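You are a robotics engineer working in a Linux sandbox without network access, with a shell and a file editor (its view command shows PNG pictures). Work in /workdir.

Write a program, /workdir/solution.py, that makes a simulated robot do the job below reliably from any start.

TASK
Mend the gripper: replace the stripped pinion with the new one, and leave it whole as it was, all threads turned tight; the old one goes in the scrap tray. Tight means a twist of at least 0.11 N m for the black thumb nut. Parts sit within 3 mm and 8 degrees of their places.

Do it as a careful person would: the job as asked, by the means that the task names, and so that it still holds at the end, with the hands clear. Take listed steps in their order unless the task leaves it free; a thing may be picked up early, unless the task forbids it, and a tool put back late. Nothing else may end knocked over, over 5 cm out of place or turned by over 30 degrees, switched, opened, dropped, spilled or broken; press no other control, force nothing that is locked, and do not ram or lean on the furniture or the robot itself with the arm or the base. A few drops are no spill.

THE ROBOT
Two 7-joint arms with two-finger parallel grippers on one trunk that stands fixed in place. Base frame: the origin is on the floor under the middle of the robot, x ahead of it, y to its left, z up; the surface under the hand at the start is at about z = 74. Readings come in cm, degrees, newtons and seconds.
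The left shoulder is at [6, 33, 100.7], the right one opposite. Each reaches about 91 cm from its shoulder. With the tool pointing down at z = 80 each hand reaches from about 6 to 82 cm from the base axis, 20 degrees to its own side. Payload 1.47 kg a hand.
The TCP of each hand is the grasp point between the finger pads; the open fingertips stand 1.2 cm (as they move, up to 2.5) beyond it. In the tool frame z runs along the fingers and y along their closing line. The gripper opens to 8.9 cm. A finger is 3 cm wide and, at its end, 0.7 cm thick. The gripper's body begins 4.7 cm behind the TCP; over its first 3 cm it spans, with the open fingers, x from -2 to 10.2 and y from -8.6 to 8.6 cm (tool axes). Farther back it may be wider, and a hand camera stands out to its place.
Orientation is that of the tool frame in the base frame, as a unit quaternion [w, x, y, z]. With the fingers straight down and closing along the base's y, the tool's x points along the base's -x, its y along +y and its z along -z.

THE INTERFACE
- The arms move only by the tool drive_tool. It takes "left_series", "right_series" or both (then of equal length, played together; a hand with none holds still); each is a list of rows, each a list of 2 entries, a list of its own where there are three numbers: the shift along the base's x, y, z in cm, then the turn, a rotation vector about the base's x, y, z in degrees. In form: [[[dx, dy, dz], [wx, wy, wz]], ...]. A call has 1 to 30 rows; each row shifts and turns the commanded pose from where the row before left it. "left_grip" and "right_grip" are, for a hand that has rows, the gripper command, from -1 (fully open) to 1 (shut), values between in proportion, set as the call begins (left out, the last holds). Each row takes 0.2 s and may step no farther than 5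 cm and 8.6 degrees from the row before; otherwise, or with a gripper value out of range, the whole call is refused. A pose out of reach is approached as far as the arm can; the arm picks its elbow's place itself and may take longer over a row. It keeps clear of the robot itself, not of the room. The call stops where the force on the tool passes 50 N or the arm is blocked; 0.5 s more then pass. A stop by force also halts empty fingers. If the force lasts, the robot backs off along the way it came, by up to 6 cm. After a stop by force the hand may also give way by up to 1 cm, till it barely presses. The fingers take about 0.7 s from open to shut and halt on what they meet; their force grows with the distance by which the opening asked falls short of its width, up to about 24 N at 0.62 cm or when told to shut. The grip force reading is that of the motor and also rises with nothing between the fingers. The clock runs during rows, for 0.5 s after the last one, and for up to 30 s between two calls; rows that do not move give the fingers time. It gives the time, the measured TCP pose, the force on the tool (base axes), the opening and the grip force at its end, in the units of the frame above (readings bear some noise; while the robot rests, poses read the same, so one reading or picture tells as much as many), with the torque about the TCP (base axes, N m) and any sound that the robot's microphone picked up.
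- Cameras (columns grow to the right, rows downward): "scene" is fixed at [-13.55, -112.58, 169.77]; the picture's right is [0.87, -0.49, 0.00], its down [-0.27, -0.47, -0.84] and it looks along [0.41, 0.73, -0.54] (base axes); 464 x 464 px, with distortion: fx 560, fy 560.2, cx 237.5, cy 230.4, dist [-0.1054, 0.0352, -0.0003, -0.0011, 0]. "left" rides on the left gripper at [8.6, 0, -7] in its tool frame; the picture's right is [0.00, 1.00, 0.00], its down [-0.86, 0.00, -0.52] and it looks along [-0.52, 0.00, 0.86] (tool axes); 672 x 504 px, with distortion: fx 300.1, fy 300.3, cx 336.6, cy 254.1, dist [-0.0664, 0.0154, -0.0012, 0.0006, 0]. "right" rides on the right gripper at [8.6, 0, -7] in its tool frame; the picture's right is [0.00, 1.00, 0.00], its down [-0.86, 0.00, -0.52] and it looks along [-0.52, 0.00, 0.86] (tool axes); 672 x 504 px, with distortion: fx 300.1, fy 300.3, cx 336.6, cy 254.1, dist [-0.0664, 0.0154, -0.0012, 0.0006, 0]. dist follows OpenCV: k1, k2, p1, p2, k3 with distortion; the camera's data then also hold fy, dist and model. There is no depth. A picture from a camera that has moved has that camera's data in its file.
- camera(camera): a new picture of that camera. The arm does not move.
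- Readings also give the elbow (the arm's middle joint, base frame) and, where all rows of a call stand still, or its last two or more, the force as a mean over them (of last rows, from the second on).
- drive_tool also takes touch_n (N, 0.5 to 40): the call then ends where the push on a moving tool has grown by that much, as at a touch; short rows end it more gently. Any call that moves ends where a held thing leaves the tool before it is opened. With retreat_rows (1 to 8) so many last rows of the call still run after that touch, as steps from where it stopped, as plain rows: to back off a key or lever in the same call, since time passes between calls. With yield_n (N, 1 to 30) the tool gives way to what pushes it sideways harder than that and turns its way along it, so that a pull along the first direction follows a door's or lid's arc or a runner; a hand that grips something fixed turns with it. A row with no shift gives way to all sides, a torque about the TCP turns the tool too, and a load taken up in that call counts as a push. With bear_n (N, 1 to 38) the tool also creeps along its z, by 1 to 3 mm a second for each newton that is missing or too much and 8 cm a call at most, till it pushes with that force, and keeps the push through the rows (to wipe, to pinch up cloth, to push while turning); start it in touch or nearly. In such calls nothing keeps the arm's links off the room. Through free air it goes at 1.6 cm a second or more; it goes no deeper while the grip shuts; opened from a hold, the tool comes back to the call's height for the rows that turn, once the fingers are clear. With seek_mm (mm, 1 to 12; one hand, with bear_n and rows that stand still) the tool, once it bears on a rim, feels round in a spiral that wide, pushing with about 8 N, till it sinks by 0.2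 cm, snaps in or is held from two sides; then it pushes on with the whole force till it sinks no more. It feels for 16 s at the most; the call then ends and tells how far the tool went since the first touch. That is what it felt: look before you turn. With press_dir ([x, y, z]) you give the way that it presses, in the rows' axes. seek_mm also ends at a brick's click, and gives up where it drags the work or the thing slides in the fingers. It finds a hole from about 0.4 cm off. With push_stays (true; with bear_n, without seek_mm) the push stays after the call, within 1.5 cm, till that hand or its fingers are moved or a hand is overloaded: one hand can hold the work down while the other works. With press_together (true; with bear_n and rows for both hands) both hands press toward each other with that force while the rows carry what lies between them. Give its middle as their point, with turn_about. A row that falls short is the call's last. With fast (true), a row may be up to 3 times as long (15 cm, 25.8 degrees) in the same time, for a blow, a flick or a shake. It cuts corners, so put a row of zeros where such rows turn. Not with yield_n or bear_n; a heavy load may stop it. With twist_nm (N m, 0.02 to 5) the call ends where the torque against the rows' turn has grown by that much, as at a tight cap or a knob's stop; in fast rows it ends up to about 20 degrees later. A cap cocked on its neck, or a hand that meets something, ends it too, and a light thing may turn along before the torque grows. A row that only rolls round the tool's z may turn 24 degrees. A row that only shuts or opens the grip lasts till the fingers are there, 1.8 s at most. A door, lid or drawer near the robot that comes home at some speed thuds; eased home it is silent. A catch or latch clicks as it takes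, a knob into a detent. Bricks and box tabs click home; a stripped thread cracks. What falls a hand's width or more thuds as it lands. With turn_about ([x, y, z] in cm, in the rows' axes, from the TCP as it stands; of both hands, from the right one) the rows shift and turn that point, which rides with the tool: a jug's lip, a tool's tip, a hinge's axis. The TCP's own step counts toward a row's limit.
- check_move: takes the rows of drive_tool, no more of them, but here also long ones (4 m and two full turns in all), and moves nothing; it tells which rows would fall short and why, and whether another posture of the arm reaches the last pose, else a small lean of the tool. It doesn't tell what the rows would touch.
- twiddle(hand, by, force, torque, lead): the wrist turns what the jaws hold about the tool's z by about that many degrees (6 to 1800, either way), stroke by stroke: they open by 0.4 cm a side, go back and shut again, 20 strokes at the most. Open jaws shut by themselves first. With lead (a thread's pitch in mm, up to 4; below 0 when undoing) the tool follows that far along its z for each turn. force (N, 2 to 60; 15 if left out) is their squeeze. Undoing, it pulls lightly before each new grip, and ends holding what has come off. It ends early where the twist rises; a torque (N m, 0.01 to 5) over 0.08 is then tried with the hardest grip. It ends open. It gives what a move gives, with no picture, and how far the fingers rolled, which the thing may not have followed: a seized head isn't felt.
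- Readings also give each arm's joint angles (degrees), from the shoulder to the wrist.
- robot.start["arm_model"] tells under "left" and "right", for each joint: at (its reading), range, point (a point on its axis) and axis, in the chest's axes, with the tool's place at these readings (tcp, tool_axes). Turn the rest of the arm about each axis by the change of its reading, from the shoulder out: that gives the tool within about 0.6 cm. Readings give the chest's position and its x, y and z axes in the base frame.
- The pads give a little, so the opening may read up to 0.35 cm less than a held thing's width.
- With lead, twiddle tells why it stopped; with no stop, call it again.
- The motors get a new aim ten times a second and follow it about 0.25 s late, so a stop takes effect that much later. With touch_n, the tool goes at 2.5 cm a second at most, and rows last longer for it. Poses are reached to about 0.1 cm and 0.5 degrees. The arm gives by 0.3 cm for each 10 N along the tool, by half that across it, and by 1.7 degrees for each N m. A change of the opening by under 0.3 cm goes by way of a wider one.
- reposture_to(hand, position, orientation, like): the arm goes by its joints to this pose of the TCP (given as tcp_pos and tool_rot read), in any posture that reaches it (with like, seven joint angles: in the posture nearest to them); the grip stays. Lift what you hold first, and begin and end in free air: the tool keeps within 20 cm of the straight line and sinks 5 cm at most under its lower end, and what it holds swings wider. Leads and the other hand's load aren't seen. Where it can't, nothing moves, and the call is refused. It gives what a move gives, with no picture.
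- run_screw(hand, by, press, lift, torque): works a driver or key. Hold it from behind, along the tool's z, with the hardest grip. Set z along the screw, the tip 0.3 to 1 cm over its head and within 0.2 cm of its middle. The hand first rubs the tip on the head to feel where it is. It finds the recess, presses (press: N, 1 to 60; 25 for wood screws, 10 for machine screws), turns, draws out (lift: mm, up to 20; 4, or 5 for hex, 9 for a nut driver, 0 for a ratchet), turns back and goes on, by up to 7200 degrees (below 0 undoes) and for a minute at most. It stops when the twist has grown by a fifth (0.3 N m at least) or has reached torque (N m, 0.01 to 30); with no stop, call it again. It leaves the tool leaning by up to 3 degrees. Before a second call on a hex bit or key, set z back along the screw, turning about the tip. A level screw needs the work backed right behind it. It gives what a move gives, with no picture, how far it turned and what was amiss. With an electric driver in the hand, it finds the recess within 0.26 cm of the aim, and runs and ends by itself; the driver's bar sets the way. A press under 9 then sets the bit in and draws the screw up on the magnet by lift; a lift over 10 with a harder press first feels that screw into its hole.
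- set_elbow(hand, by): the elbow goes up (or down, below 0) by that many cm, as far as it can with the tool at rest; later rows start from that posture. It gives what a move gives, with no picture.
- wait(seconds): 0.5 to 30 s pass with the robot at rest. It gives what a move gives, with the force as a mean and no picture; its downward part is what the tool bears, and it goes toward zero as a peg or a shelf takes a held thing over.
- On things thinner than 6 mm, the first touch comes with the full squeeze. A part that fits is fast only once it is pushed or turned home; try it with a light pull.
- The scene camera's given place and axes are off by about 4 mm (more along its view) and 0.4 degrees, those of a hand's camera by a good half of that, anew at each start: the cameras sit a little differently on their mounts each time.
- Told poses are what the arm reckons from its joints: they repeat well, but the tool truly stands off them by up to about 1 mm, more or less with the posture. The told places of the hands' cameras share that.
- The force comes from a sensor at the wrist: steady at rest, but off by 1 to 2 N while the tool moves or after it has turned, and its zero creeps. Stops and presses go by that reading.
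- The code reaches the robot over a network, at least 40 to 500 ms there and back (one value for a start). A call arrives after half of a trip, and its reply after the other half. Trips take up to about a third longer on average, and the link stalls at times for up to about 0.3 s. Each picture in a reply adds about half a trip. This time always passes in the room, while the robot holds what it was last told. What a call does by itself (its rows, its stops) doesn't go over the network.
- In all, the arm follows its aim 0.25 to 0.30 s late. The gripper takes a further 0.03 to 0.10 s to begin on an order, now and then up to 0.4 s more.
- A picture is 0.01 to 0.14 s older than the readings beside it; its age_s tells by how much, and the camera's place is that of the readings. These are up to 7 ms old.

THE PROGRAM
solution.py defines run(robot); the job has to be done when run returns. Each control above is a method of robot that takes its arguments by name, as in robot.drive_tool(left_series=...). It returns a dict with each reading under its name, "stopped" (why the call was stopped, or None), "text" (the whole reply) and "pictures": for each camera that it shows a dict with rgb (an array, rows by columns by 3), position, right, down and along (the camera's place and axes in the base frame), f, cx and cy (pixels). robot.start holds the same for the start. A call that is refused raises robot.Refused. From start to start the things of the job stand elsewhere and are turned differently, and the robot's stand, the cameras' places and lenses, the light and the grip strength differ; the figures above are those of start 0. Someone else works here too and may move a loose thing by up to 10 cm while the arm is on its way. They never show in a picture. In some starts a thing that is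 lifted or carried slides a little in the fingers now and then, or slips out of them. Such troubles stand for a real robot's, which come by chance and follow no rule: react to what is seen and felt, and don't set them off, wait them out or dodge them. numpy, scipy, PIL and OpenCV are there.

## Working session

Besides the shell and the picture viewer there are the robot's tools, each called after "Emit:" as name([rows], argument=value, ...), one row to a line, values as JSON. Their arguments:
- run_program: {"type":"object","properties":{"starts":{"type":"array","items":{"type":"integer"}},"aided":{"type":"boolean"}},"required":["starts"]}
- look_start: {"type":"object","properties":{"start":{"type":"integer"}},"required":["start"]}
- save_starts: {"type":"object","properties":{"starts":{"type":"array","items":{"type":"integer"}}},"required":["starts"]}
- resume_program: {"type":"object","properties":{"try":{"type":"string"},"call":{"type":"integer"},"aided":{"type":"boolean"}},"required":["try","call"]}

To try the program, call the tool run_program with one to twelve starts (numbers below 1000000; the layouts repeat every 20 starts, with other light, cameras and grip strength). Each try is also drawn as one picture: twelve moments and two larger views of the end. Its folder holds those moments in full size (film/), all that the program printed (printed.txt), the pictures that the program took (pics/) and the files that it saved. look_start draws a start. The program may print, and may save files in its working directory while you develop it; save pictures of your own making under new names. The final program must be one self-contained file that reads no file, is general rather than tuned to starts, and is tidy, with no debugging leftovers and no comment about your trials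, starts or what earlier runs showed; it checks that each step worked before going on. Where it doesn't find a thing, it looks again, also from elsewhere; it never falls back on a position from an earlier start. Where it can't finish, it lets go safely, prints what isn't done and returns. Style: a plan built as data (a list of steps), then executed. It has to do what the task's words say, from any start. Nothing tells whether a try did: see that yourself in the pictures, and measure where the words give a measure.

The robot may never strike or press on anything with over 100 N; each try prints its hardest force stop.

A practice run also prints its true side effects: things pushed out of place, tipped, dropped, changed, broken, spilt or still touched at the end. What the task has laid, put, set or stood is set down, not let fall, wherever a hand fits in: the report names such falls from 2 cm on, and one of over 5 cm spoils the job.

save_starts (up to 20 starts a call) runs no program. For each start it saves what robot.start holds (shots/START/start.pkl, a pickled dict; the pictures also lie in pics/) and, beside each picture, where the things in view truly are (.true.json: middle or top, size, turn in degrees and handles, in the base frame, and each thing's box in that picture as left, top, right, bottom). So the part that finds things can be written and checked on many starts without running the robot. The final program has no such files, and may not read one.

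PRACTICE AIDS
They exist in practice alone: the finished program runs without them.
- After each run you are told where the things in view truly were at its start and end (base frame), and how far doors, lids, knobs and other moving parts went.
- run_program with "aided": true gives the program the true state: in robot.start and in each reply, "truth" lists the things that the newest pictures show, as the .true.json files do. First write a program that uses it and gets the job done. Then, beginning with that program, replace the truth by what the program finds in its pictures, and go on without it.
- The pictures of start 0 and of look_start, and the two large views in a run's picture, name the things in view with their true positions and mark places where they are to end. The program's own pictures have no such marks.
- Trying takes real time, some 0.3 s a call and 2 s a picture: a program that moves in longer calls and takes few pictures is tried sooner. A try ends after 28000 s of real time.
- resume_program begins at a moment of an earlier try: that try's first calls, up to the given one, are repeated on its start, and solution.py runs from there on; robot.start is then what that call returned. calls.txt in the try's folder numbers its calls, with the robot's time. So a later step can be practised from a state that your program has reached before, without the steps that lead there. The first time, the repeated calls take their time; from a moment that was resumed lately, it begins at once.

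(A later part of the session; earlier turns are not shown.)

```bash
cd /workdir && cat src/g_job.py
```

```text
# ---------------------------------------------------------------- the steps of the job

TIGHTEN_TO = 0.11 + 0.05  # N m: what the task asks, and a margin for the scatter of the wrist's readings
FIRST_TURN = 45  # degrees; the right hand begins that far from its outward yaw, as its wrist has little travel beyond


class Mender(Rescuer):
    """The steps of the job. Each checks its outcome, raises Trouble if it is amiss, and can be begun again."""

    def spot_gripper(self, views):
        """Place the body roughly where the views agree on two orange fingers above teal. Gives whether they do."""
        orange, teal = (chart(views, {colour: 3 / len(views)}, CELLS + UP * (self.mat_z + z), self.mat_points)[0] ** 3
                        for colour, z in (("orange", 7.5), ("teal", 4.5)))
        blades = [np.roll(cv2.blur(orange, (7, 7)), round(side * POST[1] / CELL), axis=0) for side in (1, -1)]
        score = blades[0] * blades[1] * cv2.blur(teal, (round(12 / CELL), round(16 / CELL)))
        self.body.lost = score.max() < 30
        if not self.body.lost:
            self.body.put(pose(CELLS.reshape(-1, 3)[score.argmax()] + UP * self.mat_z))
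        return not self.body.lost

    def find_gripper(self):
        """Look in the first pictures, then from above several places on the bench."""
        pictures = self.robot.start["pictures"]
        views = [self.view(arm, pictures[arm.name]) for arm in self.arms.values()] + [View(pictures["scene"])]
        places = self.mat_points.mean(axis=0) + [[0, 0, 0], [0, 18, 0], [0, -18, 0], [14, 0, 0]]
        looks = (self.look_round(self.alone(self.nearer(at)), at, CLEAR_HEIGHT) for at in places)
        if not (self.spot_gripper(views) or any(map(self.spot_gripper, looks))):
            raise Trouble("the gripper cannot be found")

    def touch_mat(self, arm):
        free = cv2.distanceTransform(self.bare.astype(np.uint8), cv2.DIST_L2, 3) * CELL
        spots = CELLS[::3, ::3][free[::3, ::3] > 3.5] + UP * (self.mat_z + tip_length(1.8))
        for spot in spots[np.argsort(length(spots - self.body.at - [-10, 14 * arm.side, 0]))]:
            goal = pose(spot, arm.side * OUTWARD) @ DOWN
            if self.room(arm, [goal], FULL_GAP) > 1.5:
                break
        else:
            raise Trouble("there is no bare spot on the mat")
        self.travel(arm, raised(goal, 3.5))
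        arm.grip(1.8)
        if arm.move(raised(goal, 0.6), pace=0.5, touch=4):
            arm.move(raised(goal, -1.5), pace=0.1, touch=2)
        z = arm.tool.at[2] - tip_length(1.8) - 0.03
        arm.shift(UP * 3.5)
        if abs(z - self.mat_z) > 0.35:
            self.bare[length((CELLS - spot)[..., :2]) < 4] = False
            raise Trouble("the hand came down on something other than the mat")
        self.mat_z = z

    def calibrate(self, side):
        """Find how the hand's camera really sits, from pictures of the gripper taken from all sides."""
        arm, body = self.arms[side], self.body
        if body.lost:
            self.find_gripper()
        self.stand_clear()
        arm.mount.local = np.eye(4)
        views = self.look_round(arm, body.at, 15.7)
        seen = []
        for view in views:
            soft, turned = view.blurred(2.5), [body.pose @ pose(yaw=yaw) for yaw in (-3, 0, 3)]
            guesses = [T for z in np.linspace(-1.2, 1.2, 9)
                       for T in soft.sweep(body, turned, grid(1.2, 0.2) + z * UP, self.scene)[:1]]
            seen.append(best_fit([view], body, guesses, [0.3, 0.3, 0.3, 0.5, 0.5, 3], self.scene)[0])
        middle = np.median([T[:3, 3] for T in seen], axis=0)
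        body.put(pose([*middle[:2], self.mat_z], np.median([yaw_of(T) for T in seen])))
        arm.move(body.pose @ end(side) @ pose([-2 * side, 8, 14], OUTWARD) @ DOWN)
        views.append(self.look(arm))
        shown = [body, self.cover, self.old_pinion, *self.nuts.values(), *self.fingers.values()]
        free = {arm.mount: [0.3, 0.3, 0.3, 0.4, 0.4, 0.4]}
        refine(views, free, shown, reaches=(12, 10, 8, 6, 5, 4))
        free[body] = [0.1, 0.1, 0.0, 0.2, 0.2, 0.5]
        free.update({finger: [0.1, 0.1, 0.03, 1, 2, 1] for finger in self.fingers.values()})
        refine(views, free, shown, reaches=(4, 3, 3, 2, 2, 1.5, 1.5))
        if min(view.support(body, self.scene) for view in views) < SEEN:
            self.spot_gripper(views)
            raise Trouble("the pictures of the gripper do not agree")
        self.map_mat(views)
        for part in (self.tray, self.new_pinion):
            part.lost = True
            self.identify(views, part)
        self.touch_mat(arm)
        body.local[2, 3] = self.mat_z
        refine(views, free, shown, reaches=(6, 4, 3, 2, 1.5, 1.5))
        arm.calibrated = True

    def pull_finger(self, side):
        finger = self.fingers[side]
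        if self.mounted(finger):
            arm = self.steadied(side)
            self.take(arm, finger)
            if not arm.shift(UP * 1.6, pace=0.12, touch=25):
                self.release(arm, self.body)
                raise Trouble(f"the {finger.name} does not come off")
            self.park(arm)

    def nut_stroke(self, arm):
        """The lowest and highest yaw of a stroke that suits the wrist and keeps clear of the other hand."""
        far = min(315, arm.side * arm.aim[3] + WRIST_LIMIT - arm.wrist)
        return sorted([arm.side * ACROSS, arm.side * far])

    def nut_grip(self, nut, rise):
        """Where the TCP grips a nut that stands this far up its stud."""
        return carry(self.body.pose @ nut.seat, UP * (rise + nut.grip + tip_length(nut.width)))

    def reach_nut(self, arm, nut, stroke_end):
        """Put the open fingers round the nut, at one end of a stroke. Gives how far up its stud it stands."""
        self.approach(arm, nut)
        arm.move(pose(self.nut_grip(nut, 2.2), arm.aim[3]) @ DOWN)
        self.confirm(self.look(arm), self.body, nut)
        rise = float(np.clip(nut.offset[2], 0, THREAD_LENGTH))
        self.reach_down(arm, nut, pose(self.nut_grip(nut, rise), stroke_end(self.nut_stroke(arm))) @ DOWN)
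        return rise

    def undo_nut(self, side):
        nut = self.nuts[side]
        if not self.mounted(nut):
            return
        arm = self.steadied(side)
        rise = self.reach_nut(arm, nut, min)
        while rise < 2 * THREAD_LENGTH:
            low, high = self.nut_stroke(arm)
            rise += THREAD_PITCH * (high - low) / 360
            grip = self.nut_grip(nut, min(rise, THREAD_LENGTH))
            arm.roll(high - arm.aim[3], gap=0)
            self.check_grip(arm, nut)
            if rise > THREAD_LENGTH + 0.03:
                if arm.shift(UP * 0.7, pace=0.1, touch=4):
                    nut.put(pose(arm.tool.at - UP * (nut.grip + tip_length(nut.width))))
                    self.check_grip(arm, nut)
                    self.hold(arm, nut)
                    arm.shift(UP * 1.0)
                    return self.park(arm)
                arm.move(pose(grip, high) @ DOWN)
            arm.roll(low - arm.aim[3], gap=2.4, to=grip)
        raise Trouble(f"the {nut.name} does not come off")

    def lift_cover(self):
        if self.mounted(self.cover):
            self.cover.side = self.cover.side or -self.nearer(self.new_pinion.at)
            arm = self.alone(self.cover.side)
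            self.pick_up(arm, self.cover)
            self.park(arm)

    def scrap_pinion(self):
        pinion, tray = self.old_pinion, self.tray
        arm = self.alone(self.nearer(tray.at))
        self.pick_up(arm, pinion)

        def place(yaw):
            return pose([*tray.at[:2], self.mat_z + TRAY_FLOOR], yaw)

        def merit(yaw):
            goal = place(yaw) @ self.standing(arm)
            room = min(self.room(arm, [goal], pinion.opening, tray), 1.5)
            return 10 * arm.reaches(goal) + room - abs(arm.coordinates(goal)[3] - arm.aim[3]) / 300

        yaw = max(ALL_ROUND, key=merit)
        self.travel(arm, raised(place(yaw), 7) @ self.standing(arm))
        self.confirm(self.look(arm), tray)
        self.set_down(arm, place(yaw))
        if not self.sight(self.look(arm), tray):
            pinion.lost = True
            self.lose(tray, "has been moved")
        pinion.put(pinion.pose, tray)

    def gauge_racks(self, arm):
        """Measure both racks. Gives how far out from its place each one stands."""
        self.travel(arm, level(self.body.pose) @ pose([0, 0, 12], arm.side * ACROSS) @ DOWN)
        arm.grip(FULL_GAP)
        self.confirm(self.look(arm), self.body, *self.racks.values())
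        return [rack.offset[1] for rack in self.racks.values()]

    def centre_racks(self, arm):
        """Slide a rack that was gauged off its place back there, by closing the hand on its post."""
        for _ in range(4):
            rack = max(self.racks.values(), key=lambda rack: abs(rack.offset[1]))
            if abs(rack.offset[1]) < 0.14:
                return
            at = carry(self.body.pose @ end(rack.side), [POST[0] + 1.15, POST[1], COVER_TOP + 0.3 + tip_length(1)])
            arm.grip(1.6 + 2 * abs(rack.offset[1]))
            self.reach_down(arm, rack, pose(at, arm.aim[3]) @ DOWN)
            arm.grip(1.0)
            arm.grip(1.8)
            arm.shift(UP * 3, pace=1.5)
            self.gauge_racks(arm)
        raise Trouble("the racks do not stay in their places")

    def fit_pinion(self):
        """Mesh the pinion with both racks in their places: it then has a tooth pointing at each."""
        pinion, arm = self.new_pinion, self.alone(self.nearer(self.new_pinion.at))
        if not self.mounted(pinion):
            self.gauge_racks(arm)
            self.centre_racks(arm)
            self.pick_up(arm, pinion)
            tooth = 360 / TEETH
            yaw = tooth * round((arm.side * (OUTWARD - tooth / 2) + yaw_of(DOWN @ pinion.local)) / tooth)
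            mesh = np.degrees(np.mean([rack.offset[1] for rack in self.racks.values()]) / PITCH_RADIUS)
            self.insert(arm, lambda view: pinion.seat @ pose(yaw=yaw + mesh))
            arm.roll(-mesh)
            self.release(arm, self.body)
            self.rise_and_confirm(arm, pinion)
        if np.ptp(self.gauge_racks(arm)) > 0.3 or pinion.offset[2] > 0.2:
            self.pick_up(arm, pinion)
            self.park(arm)
            raise Trouble("the pinion does not mesh evenly with the racks")
        self.centre_racks(arm)

    def fit_cover(self):
        cover = self.cover
        if not self.mounted(cover):
            arm = self.alone(cover.side)
            self.pick_up(arm, cover)
            self.insert(arm, lambda view: cover.seat)
            self.release(arm, self.body)
            self.rise_and_confirm(arm, cover)
        if cover.offset[2] > 0.2:
            self.lift_cover()
            raise Trouble("the cover does not go down on its seat")

    def start_nut(self, arm, nut):
        """Set the nut on its stud and give it a first turn, so that the thread holds it when the hand lets go."""
        self.pick_up(arm, nut)
        yaw = OUTWARD + FIRST_TURN * (arm.side < 0) + yaw_of(DOWN @ nut.local)
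        self.insert(arm, lambda view: nut.seat @ pose(yaw=yaw))
        arm.move(nut.pose @ pose(UP * -0.1, -FIRST_TURN) @ inverse(nut.local))
        self.release(arm, self.body)

    def screw_down(self, arm, nut):
        """Turn the nut on till three strokes, each from a fresh grip, have met the twist. Gives whether they did."""
        rise, firm = self.reach_nut(arm, nut, max), 0
        while rise > -0.3:
            start, (low, high) = arm.aim[3], self.nut_stroke(arm)
            pace = 23.5 if rise > 0.03 and not firm else 8
            if not arm.roll(low - start, gap=0, to=arm.aim[:3] - 0.1 * UP, pace=pace, twist_nm=TIGHTEN_TO):
                firm += 1
                if firm == 3:
                    return True
                arm.roll(max(low - arm.aim[3], -70), pace=3)
            self.check_grip(arm, nut)
            rise -= THREAD_PITCH * (start - arm.aim[3]) / 360
            arm.roll(high - arm.aim[3], gap=2.4, to=self.nut_grip(nut, max(rise, 0) + 0.1))
        return False

    def fit_nut(self, side):
        nut, arm = self.nuts[side], self.steadied(side)
        if not self.mounted(nut):
            self.start_nut(arm, nut)
        tight = self.screw_down(arm, nut)
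        arm.grip(nut.opening)
        self.rise_and_confirm(arm, nut)
        if nut.offset[2] > 0.2:
            self.undo_nut(side)
            raise Trouble(f"the {nut.name} does not run down its thread")
        if not tight:
            self.take(arm, nut)
            if not arm.shift(UP * 1.9, pace=0.1, touch=4):
                self.release(arm, self.body)
                raise Trouble(f"the {nut.name} is not tight yet")
            self.park(arm)
            nut.put(nut.pose @ nut.upturn)
            raise Trouble(f"the {nut.name} has not taken the thread: it needs turning over")

    def fit_finger(self, side):
        finger, rack, arm = self.fingers[side], self.racks[side], self.steadied(side)

        def over_post(view):
            if view:
                self.confirm(view, rack)
            top = carry(inverse(rack.seat) @ rack.local, UP * POST_HEIGHT)
            return finger.seat @ pose(top * [1, 1, 0])

        if self.mounted(finger):
            self.take(arm, finger)
        else:
            self.pick_up(arm, finger)
            self.insert(arm, over_post)
        if "snap" not in arm.heard:
            arm.shift(UP * -(self.height_over_seat(finger) + 0.8), pace=0.1, touch=15)
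        if "snap" not in arm.heard:
            if arm.shift(UP * 0.6, pace=0.06, touch=3):
                raise Trouble(f"the {finger.name} does not hold on its post")
            arm.shift(UP * -1.2, pace=0.1, touch=15)
        self.release(arm, self.body)
        self.rise_and_confirm(arm, finger)
        if finger.offset[2] > 0.25:
            raise Trouble(f"the {finger.name} is not down on its post")

    def survey(self):
        """Measure the whole gripper from all sides. Gives the parts that were put on."""
        views = self.look_round(self.alone(1), self.body.at, 15.7)
        parts = [*self.fingers.values(), *self.nuts.values(), self.cover, self.new_pinion]
        self.confirm(views[-1], self.body, *self.fingers.values())
        refine(views, {self.body: ON_MAT, **{part: part.play for part in parts}}, [self.body, *parts])
        return parts

    def centre_fingers(self):
        """Slide back each finger that has moved along its slot. The gears have play, so each needs its own push."""
        for _ in range(4):
            self.survey()
            finger = max(self.fingers.values(), key=lambda finger: abs(finger.offset[1]))
            back = -finger.offset[1] * (self.body.pose @ finger.seat)[:3, 1]
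            if length(back) < 0.15:
                return
            arm = self.steadied(finger.side)
            self.take(arm, finger)
            arm.shift(back, pace=0.1, touch=6)
            self.release(arm, self.body)
            self.rise_and_confirm(arm, finger)
        raise Trouble("the fingers do not stay in their places")

    def inspect(self):
        for part in self.survey():
            if not self.mounted(part) or length(part.offset) > 0.3 or tilt_of(part.local) > 8:
                raise Trouble(f"the {part.name} is off its place")


LEFT, RIGHT = 1, -1
ATTEMPTS = 12
PLAN = [
    ("find the gripper", Mender.find_gripper),
    ("calibrate the right camera", Mender.calibrate, RIGHT),
    ("calibrate the left camera", Mender.calibrate, LEFT),
    ("find the tray and the new pinion", Mender.find_lost),
    ("pull off the left finger", Mender.pull_finger, LEFT),
    ("pull off the right finger", Mender.pull_finger, RIGHT),
    ("undo the right nut", Mender.undo_nut, RIGHT),
    ("undo the left nut", Mender.undo_nut, LEFT),
    ("lift off the cover", Mender.lift_cover),
    ("put the stripped pinion in the scrap tray", Mender.scrap_pinion),
    ("fit the new pinion", Mender.fit_pinion),
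    ("fit the cover", Mender.fit_cover),
    ("fit and tighten the left nut", Mender.fit_nut, LEFT),
    ("fit and tighten the right nut", Mender.fit_nut, RIGHT),
    ("press on the right finger", Mender.fit_finger, RIGHT),
    ("press on the left finger", Mender.fit_finger, LEFT),
    ("centre the fingers in their slots", Mender.centre_fingers),
    ("inspect the gripper", Mender.inspect),
    ("take the hands away", Mender.stand_clear),
]


def attempt(mender, name, action, *arguments):
    """Carry out one step, setting things right and beginning it again if it goes wrong."""
    for count in range(ATTEMPTS):
        try:
            if count:
                mender.recover()
            action(mender, *arguments)
            return True
        except Trouble as trouble:
            print(f"While trying to {name}: {trouble}")
    return False


def run(robot):
    mender = Mender(robot)
    for number, step in enumerate(PLAN):
        if not attempt(mender, *step):
            print("Not done: " + "; ".join(name for name, *_ in PLAN[number:]) + ".")
            for wind_up in (mender.free_hands, mender.stand_clear) * 2:
                try:
                    wind_up()
                except Trouble as trouble:
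                    print(f"While letting go: {trouble}")
            return
    print("The gripper is mended and the stripped pinion is in the scrap tray.")
```

```bash
cd /workdir && cat lg.sh; ls runs | tail -14; ./lg.sh 028_134 "does not mesh" 45 6 80 | cut -c1-220
```

```text
#!/bin/bash
# lg.sh run_start pattern before after
grep -E -B${3:-6} -A${4:-0} -m${5:-9} -- "$2" runs/${1/_/_start}/log.txt | sed 's/true yaw/ty/; s/  */ /g; s/, /,/g; s/-0\.0\([],]\)/0\1/g; s/\([[,]\)0\.0\([],]\)/\10\2/g; s/\([[,]\)0\.0\([],]\)/\10\2/g; s/stopped in row/row/; s/ (left hand)//; s/ (right hand)//; s/ {}//; s/left_grip\|right_grip/grip/; s/ [0-9.]*s$//' | tr -d "'" | cut -c1-190
027_start122
027_start123
028_start124
028_start125
028_start126
028_start127
028_start128
028_start129
028_start130
028_start131
028_start132
028_start133
028_start134
028_start135
 sight_load new pinion [ 0.05 0.05 -3.68 105.6 0.01 0.07] now 0.72 sup [0.72]
 sight gripper body True [43.33 12.85 74.79 -0.57 0.01 -0.01] sup [0.83]
#271 576.1 l n5 d[0.02,0.08,-1.81,-0.11,0.15,0] -> [43.27,12.92,84.56] [-110.1,0.2,0.1] F [0,0.1,-0.4] Tz 0.01 g 1.48 27.7 j7 98.7 
#272 camera left
 sight_load new pinion [ 0.05 0.05 -3.68 105.6 0.01 0.07] now 0.7 sup [0.7]
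 sight gripper body True [43.36 12.87 74.77 -0.61 0.02 0.03] sup [0.86]
#273 578.6 l n4 d[0.04,0.01,-0.37,-0.04,0.09,-0.06] -> [43.35,12.94,84.25] [-110.1,-0.3,0.1] F [0.1,-0.1,-0.4] Tz -0.01 g 1.48 27.6 j7 97.9 
#274 581.0 l n20 d[-0.01,-0.01,-1.87,0.11,-0.02,-0.04] {touch_n: 2.5} -> [43.33,12.88,83.67] [-110.1,-0.3,0.1] F [0.1,0,-0.4] Tz 0.0 g 1.44 28.0 j7 98.0 row 8: TOUCH
#275 583.8 l n10 d[0,0,0,0,0,0] {bear_n: 3.0} -> [43.33,12.84,83.49] [-110.4,-0.2,0.1] F [-1.6,-1.5,2.7] Tz -0.01 g 1.44 27.8 j7 97.9 
#276 586.6 l n10 d[0,0,0,0,0,0] {bear_n: 3.0} -> [43.37,12.89,82.89] [-110.3,-0.1,-0.3] F [0,0.2,-0.5] Tz 0.01 g 1.44 28.5 j7 98.3 
#277 587.6 l n1 d[0,0,0,0,0.01,3.99] -> [43.35,12.88,82.86] [-106.5,0,-0.3] F [0.2,0.1,-0.3] Tz 0.01 g 1.44 27.7 j7 102.1 
#278 588.9 l n1 d[0,0,0,0,0,0] {grip: 0.33} -> [43.36,12.88,82.86] [-106.0,0,-0.3] F [0.1,0.2,0.1] Tz 0.0 g 2.96 0.1 j7 102.6 
#279 590.7 l n5 d[0,0,5.5,0,0,0] -> [43.33,12.93,88.42] [-106.0,0,-0.2] F [0.1,0.2,-0.2] Tz 0.0 g 2.96 0.0 j7 102.1 
#280 camera left
 sight gripper body True [43.36 12.91 74.77 -0.81 -0.03 -0.05] sup [0.91]
 sight new pinion True [ 0.01 0. 0.08 -0. 0.03 -0.02] sup [0.89]
#281 594.9 l n13 d[0.03,-0.02,-1.6,0,-0.09,-74.69] -> [43.37,12.92,86.76] [179.0,-0.1,0.1] F [0,0,-0.1] Tz 0.01 g 2.96 0.0 j7 27.0 
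#282 596.3 l n1 d[0,0,0,0,0,0] {grip: -1.0} -> [43.36,12.93,86.77] [179.0,-0.1,0.1] F [-0.2,0.1,0] Tz 0.01 g 8.85 0.0 j7 27.0 
#283 camera left
 sight gripper body True [43.4 12.9 74.77 -0.91 -0.11 -0.01] sup [0.92]
 sight left rack True [ 0.02 -0.36 -0. 0.17 0.55 0.01] sup [0.83]
 sight right rack True [ 0.03 0.23 0. 0.43 -0.15 -0.03] sup [0.78]
#284 600.8 l n14 d[0.04,-0.01,1.53,0.06,0,89.98] -> [43.35,12.95,88.32] [-90.8,0.1,-0.1] F [0,0.1,0.1] Tz -0.01 g 8.85 0.0 j7 117.3 
#285 602.2 l n1 d[0,0,0,0,0,0] {grip: 0.33} -> [43.35,12.95,88.32] [-90.8,0.1,-0.1] F [0.1,0.1,0] Tz 0.0 g 3.0 0.1 j7 117.3 
#286 camera left
 sight gripper body True [43.36 12.92 74.77 -0.95 -0.02 -0.02] sup [0.91]
 sight new pinion True [ 0. -0. 0.05 0. -0. 0.01] sup [0.85]
#287 604.8 l n3 d[-0.02,0,-2.14,-0.03,-0.03,2.38] {touch_n: 7} -> [43.35,12.94,86.2] [-88.5,0,0] F [0.2,0,0] Tz 0.01 g 3.0 0.1 j7 119.7 
#288 607.6 l n10 d[0,0,-3.39,0,0,0] {touch_n: 4} -> [43.27,12.95,82.72] [-88.5,0,0] F [-0.2,0,0] Tz 0.01 g 3.0 0.1 j7 120.3 
#289 609.0 l n1 d[0,0,0,0,0,0] {grip: 1.0} -> [43.29,12.95,82.74] [-88.5,0,0] F [0.1,0.1,0.1] Tz 0.0 g 1.52 28.2 j7 120.3 
#290 camera left
 hold new pinion [ 0.12 0.04 -3.72 75.25 0.03 0.04] sup [0.78]
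#291 612.2 l n9 d[0,0,1.9,0,0,0] {touch_n: 5} -> [43.3,12.95,84.65] [-88.5,0,0] F [0,0.1,-0.9] Tz 0.0 g 1.52 27.9 j7 119.9 
#292 check every row is in reach
 parking_place [-15.76 13.08 0.01 -90. ] sup []
#293 616.6 l n15 d[-15.8,13.21,-2.67,-0.05,0,-1.51] -> [27.43,26.17,81.95] [-90.2,0,-0.2] F [0.4,0.1,-0.7] Tz -0.01 g 1.52 28.4 j7 108.5 
#294 camera left
 sight_load new pinion [ 0.12 0.04 -3.72 75.25 0.03 0.04] now 0.75 sup [0.74]
#295 618.4 l n2 d[0.05,-0.02,0,-0.02,-0.06,0.06] -> [27.54,26.1,81.97] [-90.2,0,-0.2] F [-0.2,-0.1,-0.7] Tz 0.0 g 1.52 28.1 j7 108.6 
#296 620.6 l n7 d[0.01,0.01,-2.78,-0.02,-0.06,0.06] {touch_n: 4} -> [27.48,26.13,79.25] [-90.2,-0.2,0] F [-0.1,0.1,-0.3] Tz 0.0 g 1.52 27.8 j7 108.4 
#297 623.5 l n17 d[0,0,-1.5,0,0,0] {touch_n: 2} -> [27.51,26.12,78.54] [-90.2,-0.1,0.1] F [0.1,0,0] Tz 0.0 g 1.52 27.7 j7 108.3 row 10: TOUCH
#298 624.7 l n1 d[0,0,0,0,0,0] {grip: 0.33} -> [27.51,26.12,78.54] [-90.2,-0.2,0] F [0,-0.1,-0.1] Tz 0.0 g 3.04 0.0 j7 108.3 
#299 626.6 l n5 d[0,0,5.5,0,0,0] -> [27.48,26.1,84.04] [-90.2,-0.2,0] F [-0.1,-0.2,-0.3] Tz 0.0 g 3.04 0.1 j7 108.1 
#300 camera left
 sight new pinion True [ 27.6 26.08 74.77 -14.68 -0.01 -0.01] sup [0.85]
PRINT While trying to fit the new pinion: the pinion does not mesh evenly with the racks
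#301 628.3 l n1 d[0,0,0,0,0,0] {grip: 0.14} -> [27.49,26.1,84.04] [-90.2,-0.2,0] F [0,-0.2,-0.2] Tz 0.0 g 3.84 0.1 j7 108.1 
#302 631.5 l n12 d[0,0.02,5.5,0,0,0] {touch_n: 15} -> [27.51,26.1,89.54] [-90.2,-0.1,0.1] F [-0.1,0.2,0.1] Tz -0.01 g 3.84 0.0 j7 107.7 
#303 634.6 l n11 d[8.47,20.79,10.24,0.09,-0.02,-29.94] -> [36.02,46.96,99.81] [-120.1,0.1,-0.2] F [-0.3,-0.2,0.2] Tz 0.0 g 3.84 0.0 j7 53.9 
#304 reposture_to left [3.4,-31.4,-23.5,138.3,-12.9,71.5,47.3] None
#305 640.4 l n16 d[7.35,-34.02,-13.02,-0.09,0,-60.91] -> [43.38,12.96,86.74] [178.9,0,-0.1] F [-0.2,0.2,0.3] Tz 0.01 g 3.84 0.0 j7 27.2 
#306 641.8 l n1 d[0,0,0,0,0,0] {grip: -1.0} -> [43.38,12.95,86.76] [178.9,0.1,-0.1] F [-0.2,0.4,0.1] Tz -0.01 g 8.85 0.0 j7 27.2 
```

```bash
cd /workdir && cat src/f_hands.py
```

```text
# ---------------------------------------------------------------- handling parts

LOOK_HEIGHT = 5.5  # a part is measured from this far above its grasp
CLEAR_HEIGHT = 19  # at this height over the mat the hand and its load pass above everything
LEANS = (-45, 56)  # the pitches, toward its camera and away from it, at which the hand can still reach the mat


def righting_pitch(local):
    """The hand's pitch that brings a part, held at this pose, nearest to upright."""
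    x, y, z = local[:3, 2]
    return float(np.clip(np.degrees(np.arctan2(x, -z)), *LEANS)) if abs(y) < 0.6 else 0.0


class Hands(Bench):
    """Moving about the bench, and taking, laying down and inserting parts."""

    steadier = None  # the arm that holds the body still

    def room(self, arm, poses, gap, without=None):
        """The least distance of the hand and its load, at these poses, from the things on the bench."""
        things = [thing for thing in [*self.scene, self.leaflet] if thing is not without]
        if self.steadier not in (None, arm):
            things.append(Thing("hand", hand_shape(self.steadier.gap), self.steadier.tool.pose))
        points = np.vstack([thing.points for thing in things])
        shapes = [(hand_shape(gap), np.eye(4))] + ([(arm.load.shape, arm.load.local)] if arm.load else [])
        return min(shape.distances(carry(inverse(T @ local), points)).min() for T in poses for shape, local in shapes)

    def route(self, arm, goal):
        """Poses that lead up, across and down to the goal, no higher than the things in between call for."""
        start, finish = arm.aim.copy(), arm.coordinates(goal)
        ceiling = self.mat_z + CLEAR_HEIGHT
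        for height in [*np.arange(max(start[2], finish[2]), ceiling), ceiling]:
            start[2] = finish[2] = height
            way = [tool_pose(c) for c in np.linspace(start, finish, 25)]
            if not self.body.lost and self.room(arm, way, arm.gap) > 0.7:
                break
        return [T for T, z in ((way[0], arm.aim[2]), (way[-1], goal[2, 3])) if height > z + 0.3] + [goal]

    def travel(self, arm, goal):
        arm.move(*self.route(arm, goal), pace=2.5 if arm.load else 3.5)

    def ease(self, arm):
        """Bring a cramped arm into a freer posture, by the first of several short moves that it can make."""
        start, gap = arm.aim, arm.gap
        unwind = np.clip(arm.middle_yaw(start) - start[3], -45, 45)
        rises = (8, 3) if start[2] < self.mat_z + CLEAR_HEIGHT else (0,)
        for rise, aside, turn, righting in product(rises, sorted(grid(6, 6), key=length), (unwind, 0), (1, 0)):
            finish = start + [*(aside + UP * rise), turn, *(-righting * start[4:])]
            way = [tool_pose(c) for c in np.linspace(start, finish, 8)]
            if self.room(arm, way, gap) >= min(self.room(arm, way[:1], gap), 0.5) and arm.can_pass(way[-1]):
                arm.move(way[-1], pace=0.5, touch=7)
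                break
        if arm.aim[2] > self.mat_z + 12 and self.room(arm, [arm.tool.pose], gap) > 4:
            arm.reposture()
        arm.cramped = False

    def withdraw(self, arm):
        """Take an arm out of the other one's way, and into its usual posture."""
        if self.steadier is arm:
            arm.grip(FULL_GAP)
            self.steadier = None
            arm.shift(-8 * arm.tool.pose[:3, 2], pace=2)
        if arm.cramped:
            self.ease(arm)
        rest = [36, arm.side * max(40, arm.side * self.body.at[1] + 34), self.mat_z + 25]
        if length(arm.aim[:3] - rest) > 2:
            self.travel(arm, pose(rest, arm.side * 240) @ DOWN)
            arm.reposture()

    def stand_clear(self):
        for arm in sorted(self.arms.values(), key=lambda arm: arm is self.steadier):
            self.withdraw(arm)

    def alone(self, side):
        """The arm of that side, with the bench to itself."""
        if self.steadier:
            self.withdraw(self.steadier)
        self.withdraw(self.arms[-side])
        return self.arms[side]

    def nearer(self, at):
        return min(self.arms, key=lambda side: length(at - self.arms[side].shoulder))

    def steadied(self, side):
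        """The arm of that side, with the other hand holding the body by its far end."""
        helper = self.arms[-side]
        if self.steadier is not helper:
            self.alone(-side)
            self.travel(helper, level(self.body.pose) @ end(-side) @ pose([0, 8, 16], OUTWARD) @ DOWN)
            helper.grip(FULL_GAP)
            self.confirm(self.look(helper), self.body)
            tips = level(self.body.pose) @ end(-side) @ pose([0, 2.7, 4.1], OUTWARD, -33) @ DOWN
            self.steadier = helper
            if not (helper.move(tips @ pose(UP * -7.5), touch=7) and
                    helper.move(tips @ pose(UP * -tip_length(7.2)), pace=0.5, touch=5)):
                raise Trouble("the steadying hand met something")
            helper.grip(0)
            if abs(helper.gap - 7) > 0.4:
                raise Trouble("the steadying hand missed the body")
            helper.shift(UP * -0.2, touch=15)
        return self.arms[side]

    def grasp(self, arm, part, yaw=OUTWARD):
        """The tool pose for gripping the part from above: near the yaw given, but with room for the hand."""

        def merit(T):
            room = 0 if self.mounted(part) else min(self.room(arm, [T], part.opening, part), 1.2)
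            return 0.8 * arm.reaches(T) + room - abs(arm.coordinates(T)[3] - arm.side * yaw) / 300

        height = part.grip + tip_length(part.width)
        return max((level(part.pose) @ pose(UP * height, turn) @ DOWN for turn in part.yaws), key=merit)

    def approach(self, arm, part):
        """Open the hand above the part and measure it there. Gives the grasp."""
        for _ in range(3):
            before = part.at
            self.travel(arm, raised(self.grasp(arm, part), LOOK_HEIGHT))
            if abs(arm.gap - part.opening) > 0.2:
                arm.grip(part.opening)
            view = self.look(arm)
            self.confirm(view, *[self.body] * self.mounted(part), part)
            if length(part.at - before) < 0.7:
                break
        if part is self.new_pinion:
            part.put(part.pose @ pose(yaw=tooth_phase(view, part, self.scene)), part.parent)
        return self.grasp(arm, part, arm.side * arm.aim[3])

    def reach_down(self, arm, part, grasp):
        if arm.move(grasp @ pose(UP * -min(part.shape.corners[:, 2].max() + 1, LOOK_HEIGHT)), pace=1.5, touch=7):
            arm.move(grasp, pace=0.4, touch=4)
        if length(arm.tool.at - grasp[:3, 3]) > 0.4:
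            self.lose(part, "cannot be reached: the hand met something")

    def check_grip(self, arm, part):
        if abs(arm.gap - part.width) > 0.3:
            self.lose(part, "is not between the fingers as it should be")

    def hold(self, arm, part):
        """Make the gripped part the hand's load, and measure how it sits between the pads."""
        part.put(level(part.pose), arm.tool)
        part.local[1, 3] = 0
        view = self.look(arm)
        T, _ = best_fit([view], part, [part.pose], [0.1, 0.1, 0.02, 0.3, 0.3, 1.5], self.scene)
        part.put(T, arm.tool)
        if part is self.new_pinion:  # the pads may have rolled it; few teeth show now, so the last look still counts
            part.put(T @ pose(yaw=0.75 * tooth_phase(view, part, ())), arm.tool)
        arm.load, arm.load_width, arm.load_measured = part, arm.gap, True

    def take(self, arm, part):
        self.reach_down(arm, part, self.approach(arm, part))
        arm.grip(0)
        self.check_grip(arm, part)
        self.hold(arm, part)

    def pick_up(self, arm, part):
        self.take(arm, part)
        if not arm.shift(UP * 1.9, pace=0.25, touch=5):
            raise Trouble(f"the {part.name} sticks")

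    def release(self, arm, parent=None):
        """Open the hand and leave the load where it is."""
        part, arm.load = arm.load, None
        part.put(part.pose, parent)
        arm.grip(max(part.opening, arm.gap + 1.2))

    def rise_and_confirm(self, arm, part):
        arm.shift(UP * LOOK_HEIGHT, pace=1.5)
        self.confirm(self.look(arm), *[self.body] * self.mounted(part), part)

    def standing(self, arm):
        """The tool pose, at yaw 0, that puts the load down on the origin as upright as the hand can lean."""
        part = arm.load
        tool = pose(pitch=righting_pitch(part.local)) @ DOWN
        lowest = min(part.shape.lowest(tool @ part.local), hand_shape(arm.gap).lowest(tool) - 0.05)
        return pose(-np.r_[(tool @ part.local)[:2, 3], lowest]) @ tool

    def set_down(self, arm, place):
        """Lower the load, which hangs above the place, till it stands, and let go."""
        part, goal = arm.load, place @ self.standing(arm)
        arm.move(raised(goal, arm.aim[2] - goal[2, 3]))
        if arm.move(raised(goal, 0.7), pace=0.5, touch=4):
            arm.move(raised(goal, -0.8), pace=0.1, touch=2)
        if arm.tool.at[2] - goal[2, 3] > 1 and arm.load_measured:
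            self.bare[length((CELLS - place[:3, 3])[..., :2]) < part.shape.radius] = False
            raise Trouble(f"something is in the way under the {part.name}")
        held = goal @ part.local
        self.release(arm)
        part.put(raised(held, place[2, 3] - part.shape.lowest(held)))
        if arm.load_measured:
            self.rise_and_confirm(arm, part)
        else:
            arm.shift(UP * LOOK_HEIGHT, pace=1)
            part.lost = True
            self.find_lost()

    def parking_place(self, arm):
        """A bare spot on the mat where the load is in nobody's way, with the hand's yaw there."""
        part, standing = arm.load, self.standing(arm)
        side = part.side or arm.side
        free = cv2.distanceTransform(self.bare.astype(np.uint8), cv2.DIST_L2, 3) * CELL
        spots = CELLS[::3, ::3][free[::3, ::3] > 2] + UP * self.mat_z
        spots = spots[np.argsort(length(spots - self.body.at - [-11, side * 8, 0]))]
        others = cKDTree(np.vstack([thing.points[:, :2] for thing in [*self.scene, self.leaflet]]))
        blemishes = cKDTree(CELLS[~self.bare & self.near_mat][:, :2])
        askew = yaw_of(standing @ part.local) + part.yaws[0] if part.period else 0
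        handy = [side * OUTWARD - askew, side * ACROSS - askew]
        for spacing, yaws in ((5, handy), (3.5, handy), (2, handy), (1.5, range(0, 360, 45))):
            for spot, yaw in product(spots, yaws):
                x, y, _ = spot - self.body.at
                if side * y < spacing + 1.5 or abs(x) < (9.5 if part.kind == "finger" else 5) * (spacing > 1.5):
                    continue
                goal = pose(spot, yaw) @ standing
                outline = carry(goal @ part.local, part.shape.samples[::4, :3])[:, :2]
                if (others.query(outline)[0].min() > spacing and blemishes.query(outline)[0].min() > spacing / 3
                        and arm.reaches(goal) and self.room(arm, [goal, raised(goal, 4)], part.opening) > 1
                        and arm.can_pass(*self.route(arm, raised(goal, 3.5)), goal)):
                    return pose(spot, yaw)
        raise Trouble(f"there is no free spot for the {part.name}")

    def park(self, arm):
        place = self.parking_place(arm)
        self.travel(arm, raised(place, 3.5) @ self.standing(arm))
        self.look(arm)
        self.set_down(arm, place)

    def height_over_seat(self, part):
        return (inverse(self.body.pose @ part.seat) @ part.pose)[2, 3]

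    def insert(self, arm, target):
        """Lower the load into its seat, wiggling it wherever it halts. `target(view)` gives its pose on the body."""
        part = arm.load

        def above(seat, height):
            return raised(self.body.pose @ seat, height) @ inverse(part.local)

        seat = target(None)
        self.travel(arm, above(seat, part.entry + 2.5))
        for spare in (0.7, 0.35):
            view = self.look(arm)
            self.confirm(view, self.body)
            seat = target(view) if spare > 0.5 else seat
            arm.move(above(seat, self.height_over_seat(part)), above(seat, part.entry + spare), pace=1)
        arm.move(above(seat, -0.3), pace=0.1, touch=2.5)
        radius = 0.06
        for _ in range(10):
            height = self.height_over_seat(part)
            if height < part.home:
                return
            if radius > 0.3:
                break
            arm.wiggle(radius, part.swing * min(radius / 0.08, 2))
            radius = 0.06 if self.height_over_seat(part) < height - 0.2 else radius + 0.045
        raise Trouble(f"the {part.name} does not go in")

    def look_round(self, arm, at, height):
        """Four pictures from above a point, a quarter turn apart."""
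        out = np.minimum(at[:2], [self.leaflet.at[0] - 8, np.inf]) - arm.shoulder[:2]
        at = np.r_[arm.shoulder[:2] + out * min(1, (REACH - 2) / length(out)), self.mat_z + height]
        way = 1 if arm.aim[3] < arm.middle_yaw(at) else -1
        self.travel(arm, pose(at, arm.middle_yaw(at) - 135 * way) @ DOWN)
        if arm.gap < FULL_GAP - 0.2:
            arm.grip(FULL_GAP)
        views = [self.look(arm)]
        for _ in range(3):
            arm.roll(90 * way)
            time.sleep(0.3)  # a picture is a little older than its readings, so the hand must have come to rest
            views.append(self.look(arm))
        return views

    def search(self, part, at):
        part.lost = True
        return self.identify(self.look_round(self.alone(self.nearer(at)), at, 16), part, at)

    def find_lost(self):
        """Look for each lost part: from above its last place, then from all over the mat."""
        middle = self.mat_points.mean(axis=0)
        for part in [part for part in self.parts if part.lost]:
            last = [part.at] if part.at[2] > self.mat_z - 5 else []
            for at in last + [middle + [x, y, 0] for x, y in ((0, 0), (-9, 9), (-9, -9), (0, 22), (0, -22), (10, 0))]:
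                if self.search(part, at) and (length((part.at - at)[:2]) < 8 or self.search(part, part.at)):
                    break
            else:
                raise Trouble(f"the {part.name} cannot be found")


# ---------------------------------------------------------------- setting things right after a mishap


class Rescuer(Hands):
    """Fetching back parts that have fallen or been moved, however they lie."""

    rng = np.random.default_rng(0)

    def astray(self, part):
        """Whether a loose part is other than upright on the mat, where its arm can grip it from above."""
        if part.parent or part.seat is None:
            return False
        arm = self.arms[part.side or self.nearer(part.at)]
        grasp = self.grasp(arm, part)
        on_its_side = part.side * (part.at - self.body.at)[1] > 2.5 and part.side * arm.coordinates(grasp)[3] > 160
        return not (tilt_of(part.pose) < 8 and part.at[2] < self.mat_z + 0.6 and (on_its_side or not part.side)
                    and arm.reaches(grasp) and self.room(arm, [grasp], part.opening, part) > 0.3)

    def pinches(self, part):
        """Tool poses that would pinch the part as it lies, each with its merit and the width between the pads.

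        The best ones close squarely on the part and let the hand turn it upright; the others only fetch it out."""
        for point, line, width in part.pinches:
            angles, steepest = (ALL_ROUND, 0.2) if line is None else ((line, line + 180), 0.72)
            square = [(part.pose @ pose(yaw=angle))[:3, 0] for angle in angles]
            lines = [(closing, 5) for closing in square if abs(closing[2]) < steepest]
            lines += [((self.body.pose @ pose(yaw=angle))[:3, 0], 0) for angle in range(0, 360, 30)]
            stances = product((-40, -33, -25, 0, 25, 40, 48), (-1, 0, 1), (0.15, 0.45, 0.8))
            for (closing, merit), (lean, aside, depth) in product(lines, stances):
                heading, roll = np.degrees([np.arctan2(-closing[0], closing[1]), np.arcsin(closing[2])])
                T = (pose(carry(part.pose, point), heading, roll=roll) @ pose(pitch=180 + lean) @
                     pose([aside, 0, depth - tip_length(width)]))
                held = inverse(T) @ part.pose
                x, y, z = carry(held, part.shape.points).T
                between = y[(np.abs(x) < 1.6) & (z < tip_length(width) + 0.1)]
                if not len(between) or hand_shape(width).lowest(T) < self.mat_z + 0.08:
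                    continue
                span, righted = max(2 * np.abs(between).max(), width), pose(pitch=righting_pitch(held)) @ DOWN
                tilt = tilt_of(righted @ held)
                fall = max(part.shape.lowest(righted @ held) - hand_shape(width).lowest(righted), 0)
                merit += depth - abs(lean) / 80 - abs(roll) / 30 - 0.2 * abs(aside) - (span - width) - 0.7 * fall
                merit -= max(tilt - (0 if part.period else 30), 0) / 22 + (tilt > 110)
                if span < FULL_GAP - 1.4:
                    yield merit, T, round(span, 1)

    def clears(self, T, gap, needed, without=None):
        """Whether the empty hand, at this pose, stays that far from the things on the mat."""
        hand = Thing("hand", hand_shape(gap), T)
        things = [thing for thing in [*self.scene, self.leaflet] if thing is not without]
        return all(a.shape.distances(carry(inverse(a.pose), b.points)).min() > needed
                   for thing in things for a, b in ((hand, thing), (thing, hand)) if a.shape.solids)

    def best_pinch(self, part):
        """The arm, its way to the part and its opening, for taking the part up as it lies."""
        own = part.side or self.nearer(part.at)
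        choices = [(merit + 0.5 * (arm.side == own) + self.rng.uniform(0, 0.25), arm, T, span)
                   for merit, T, span in self.pinches(part) for arm in self.arms.values() if arm.reaches(T)]
        choices.sort(key=lambda choice: -choice[0])
        for needed, (_, arm, T, span), spare in product((0.25, 0.05), choices, (1.4, 0.7)):
            way = [raised(T @ pose(UP * -3), 4), T @ pose(UP * -3), T @ pose(UP * -1.5), T]
            if (self.clears(T, span, 0, part) and all(self.clears(U, span + spare, needed) for U in way[::-1])
                    and arm.can_pass(*self.route(arm, way[0]), T)):
                return arm, way, span + spare
        raise Trouble(f"the {part.name} lies where no hand can grip it")

    def rescue(self, part):
        """Take a part up as it lies, turn it as upright as the hand can, and put it on a free spot."""
        self.stand_clear()
        arm, way, gap = self.best_pinch(part)
        arm.grip(gap)
        self.travel(arm, way[0])
        arm.move(*way[1:], pace=0.4, touch=4)
        if length(arm.tool.at - way[-1][:3, 3]) > 0.4:
            self.lose(part, "cannot be reached: the hand met something")
        arm.grip(0)
        if arm.gap < 0.8:
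            self.lose(part, "is not between the fingers as it should be")
        part.put(part.pose, arm.tool)
        arm.load, arm.load_width, arm.load_measured = part, arm.gap, False
        if not arm.move(way[1], way[0], pace=0.3, touch=3):
            self.release(arm)
            self.lose(part, "is caught")
        self.park(arm)

    def free_hands(self):
        """Bring the working hand into free air, with whatever it still holds laid on the mat."""
        for arm in self.arms.values():
            if arm is not self.steadier and arm.aim[2] < self.mat_z + 15:
                with suppress(Trouble):
                    if not arm.load:
                        arm.grip(max(arm.gap + 0.8, 2.5))
                    arm.shift(-arm.tool.pose[:3, 2] * (3 if arm.load else LOOK_HEIGHT), pace=0.5, touch=15)
            if arm.load and arm.cramped:
                self.withdraw(arm)
            if arm.load:
                self.park(self.alone(arm.side))

    def recover(self):
        self.free_hands()
        self.stand_clear()
        if all(arm.calibrated for arm in self.arms.values()):
            self.find_lost()
            for part in self.parts * 3:
                if self.astray(part):
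                    self.rescue(part)
```

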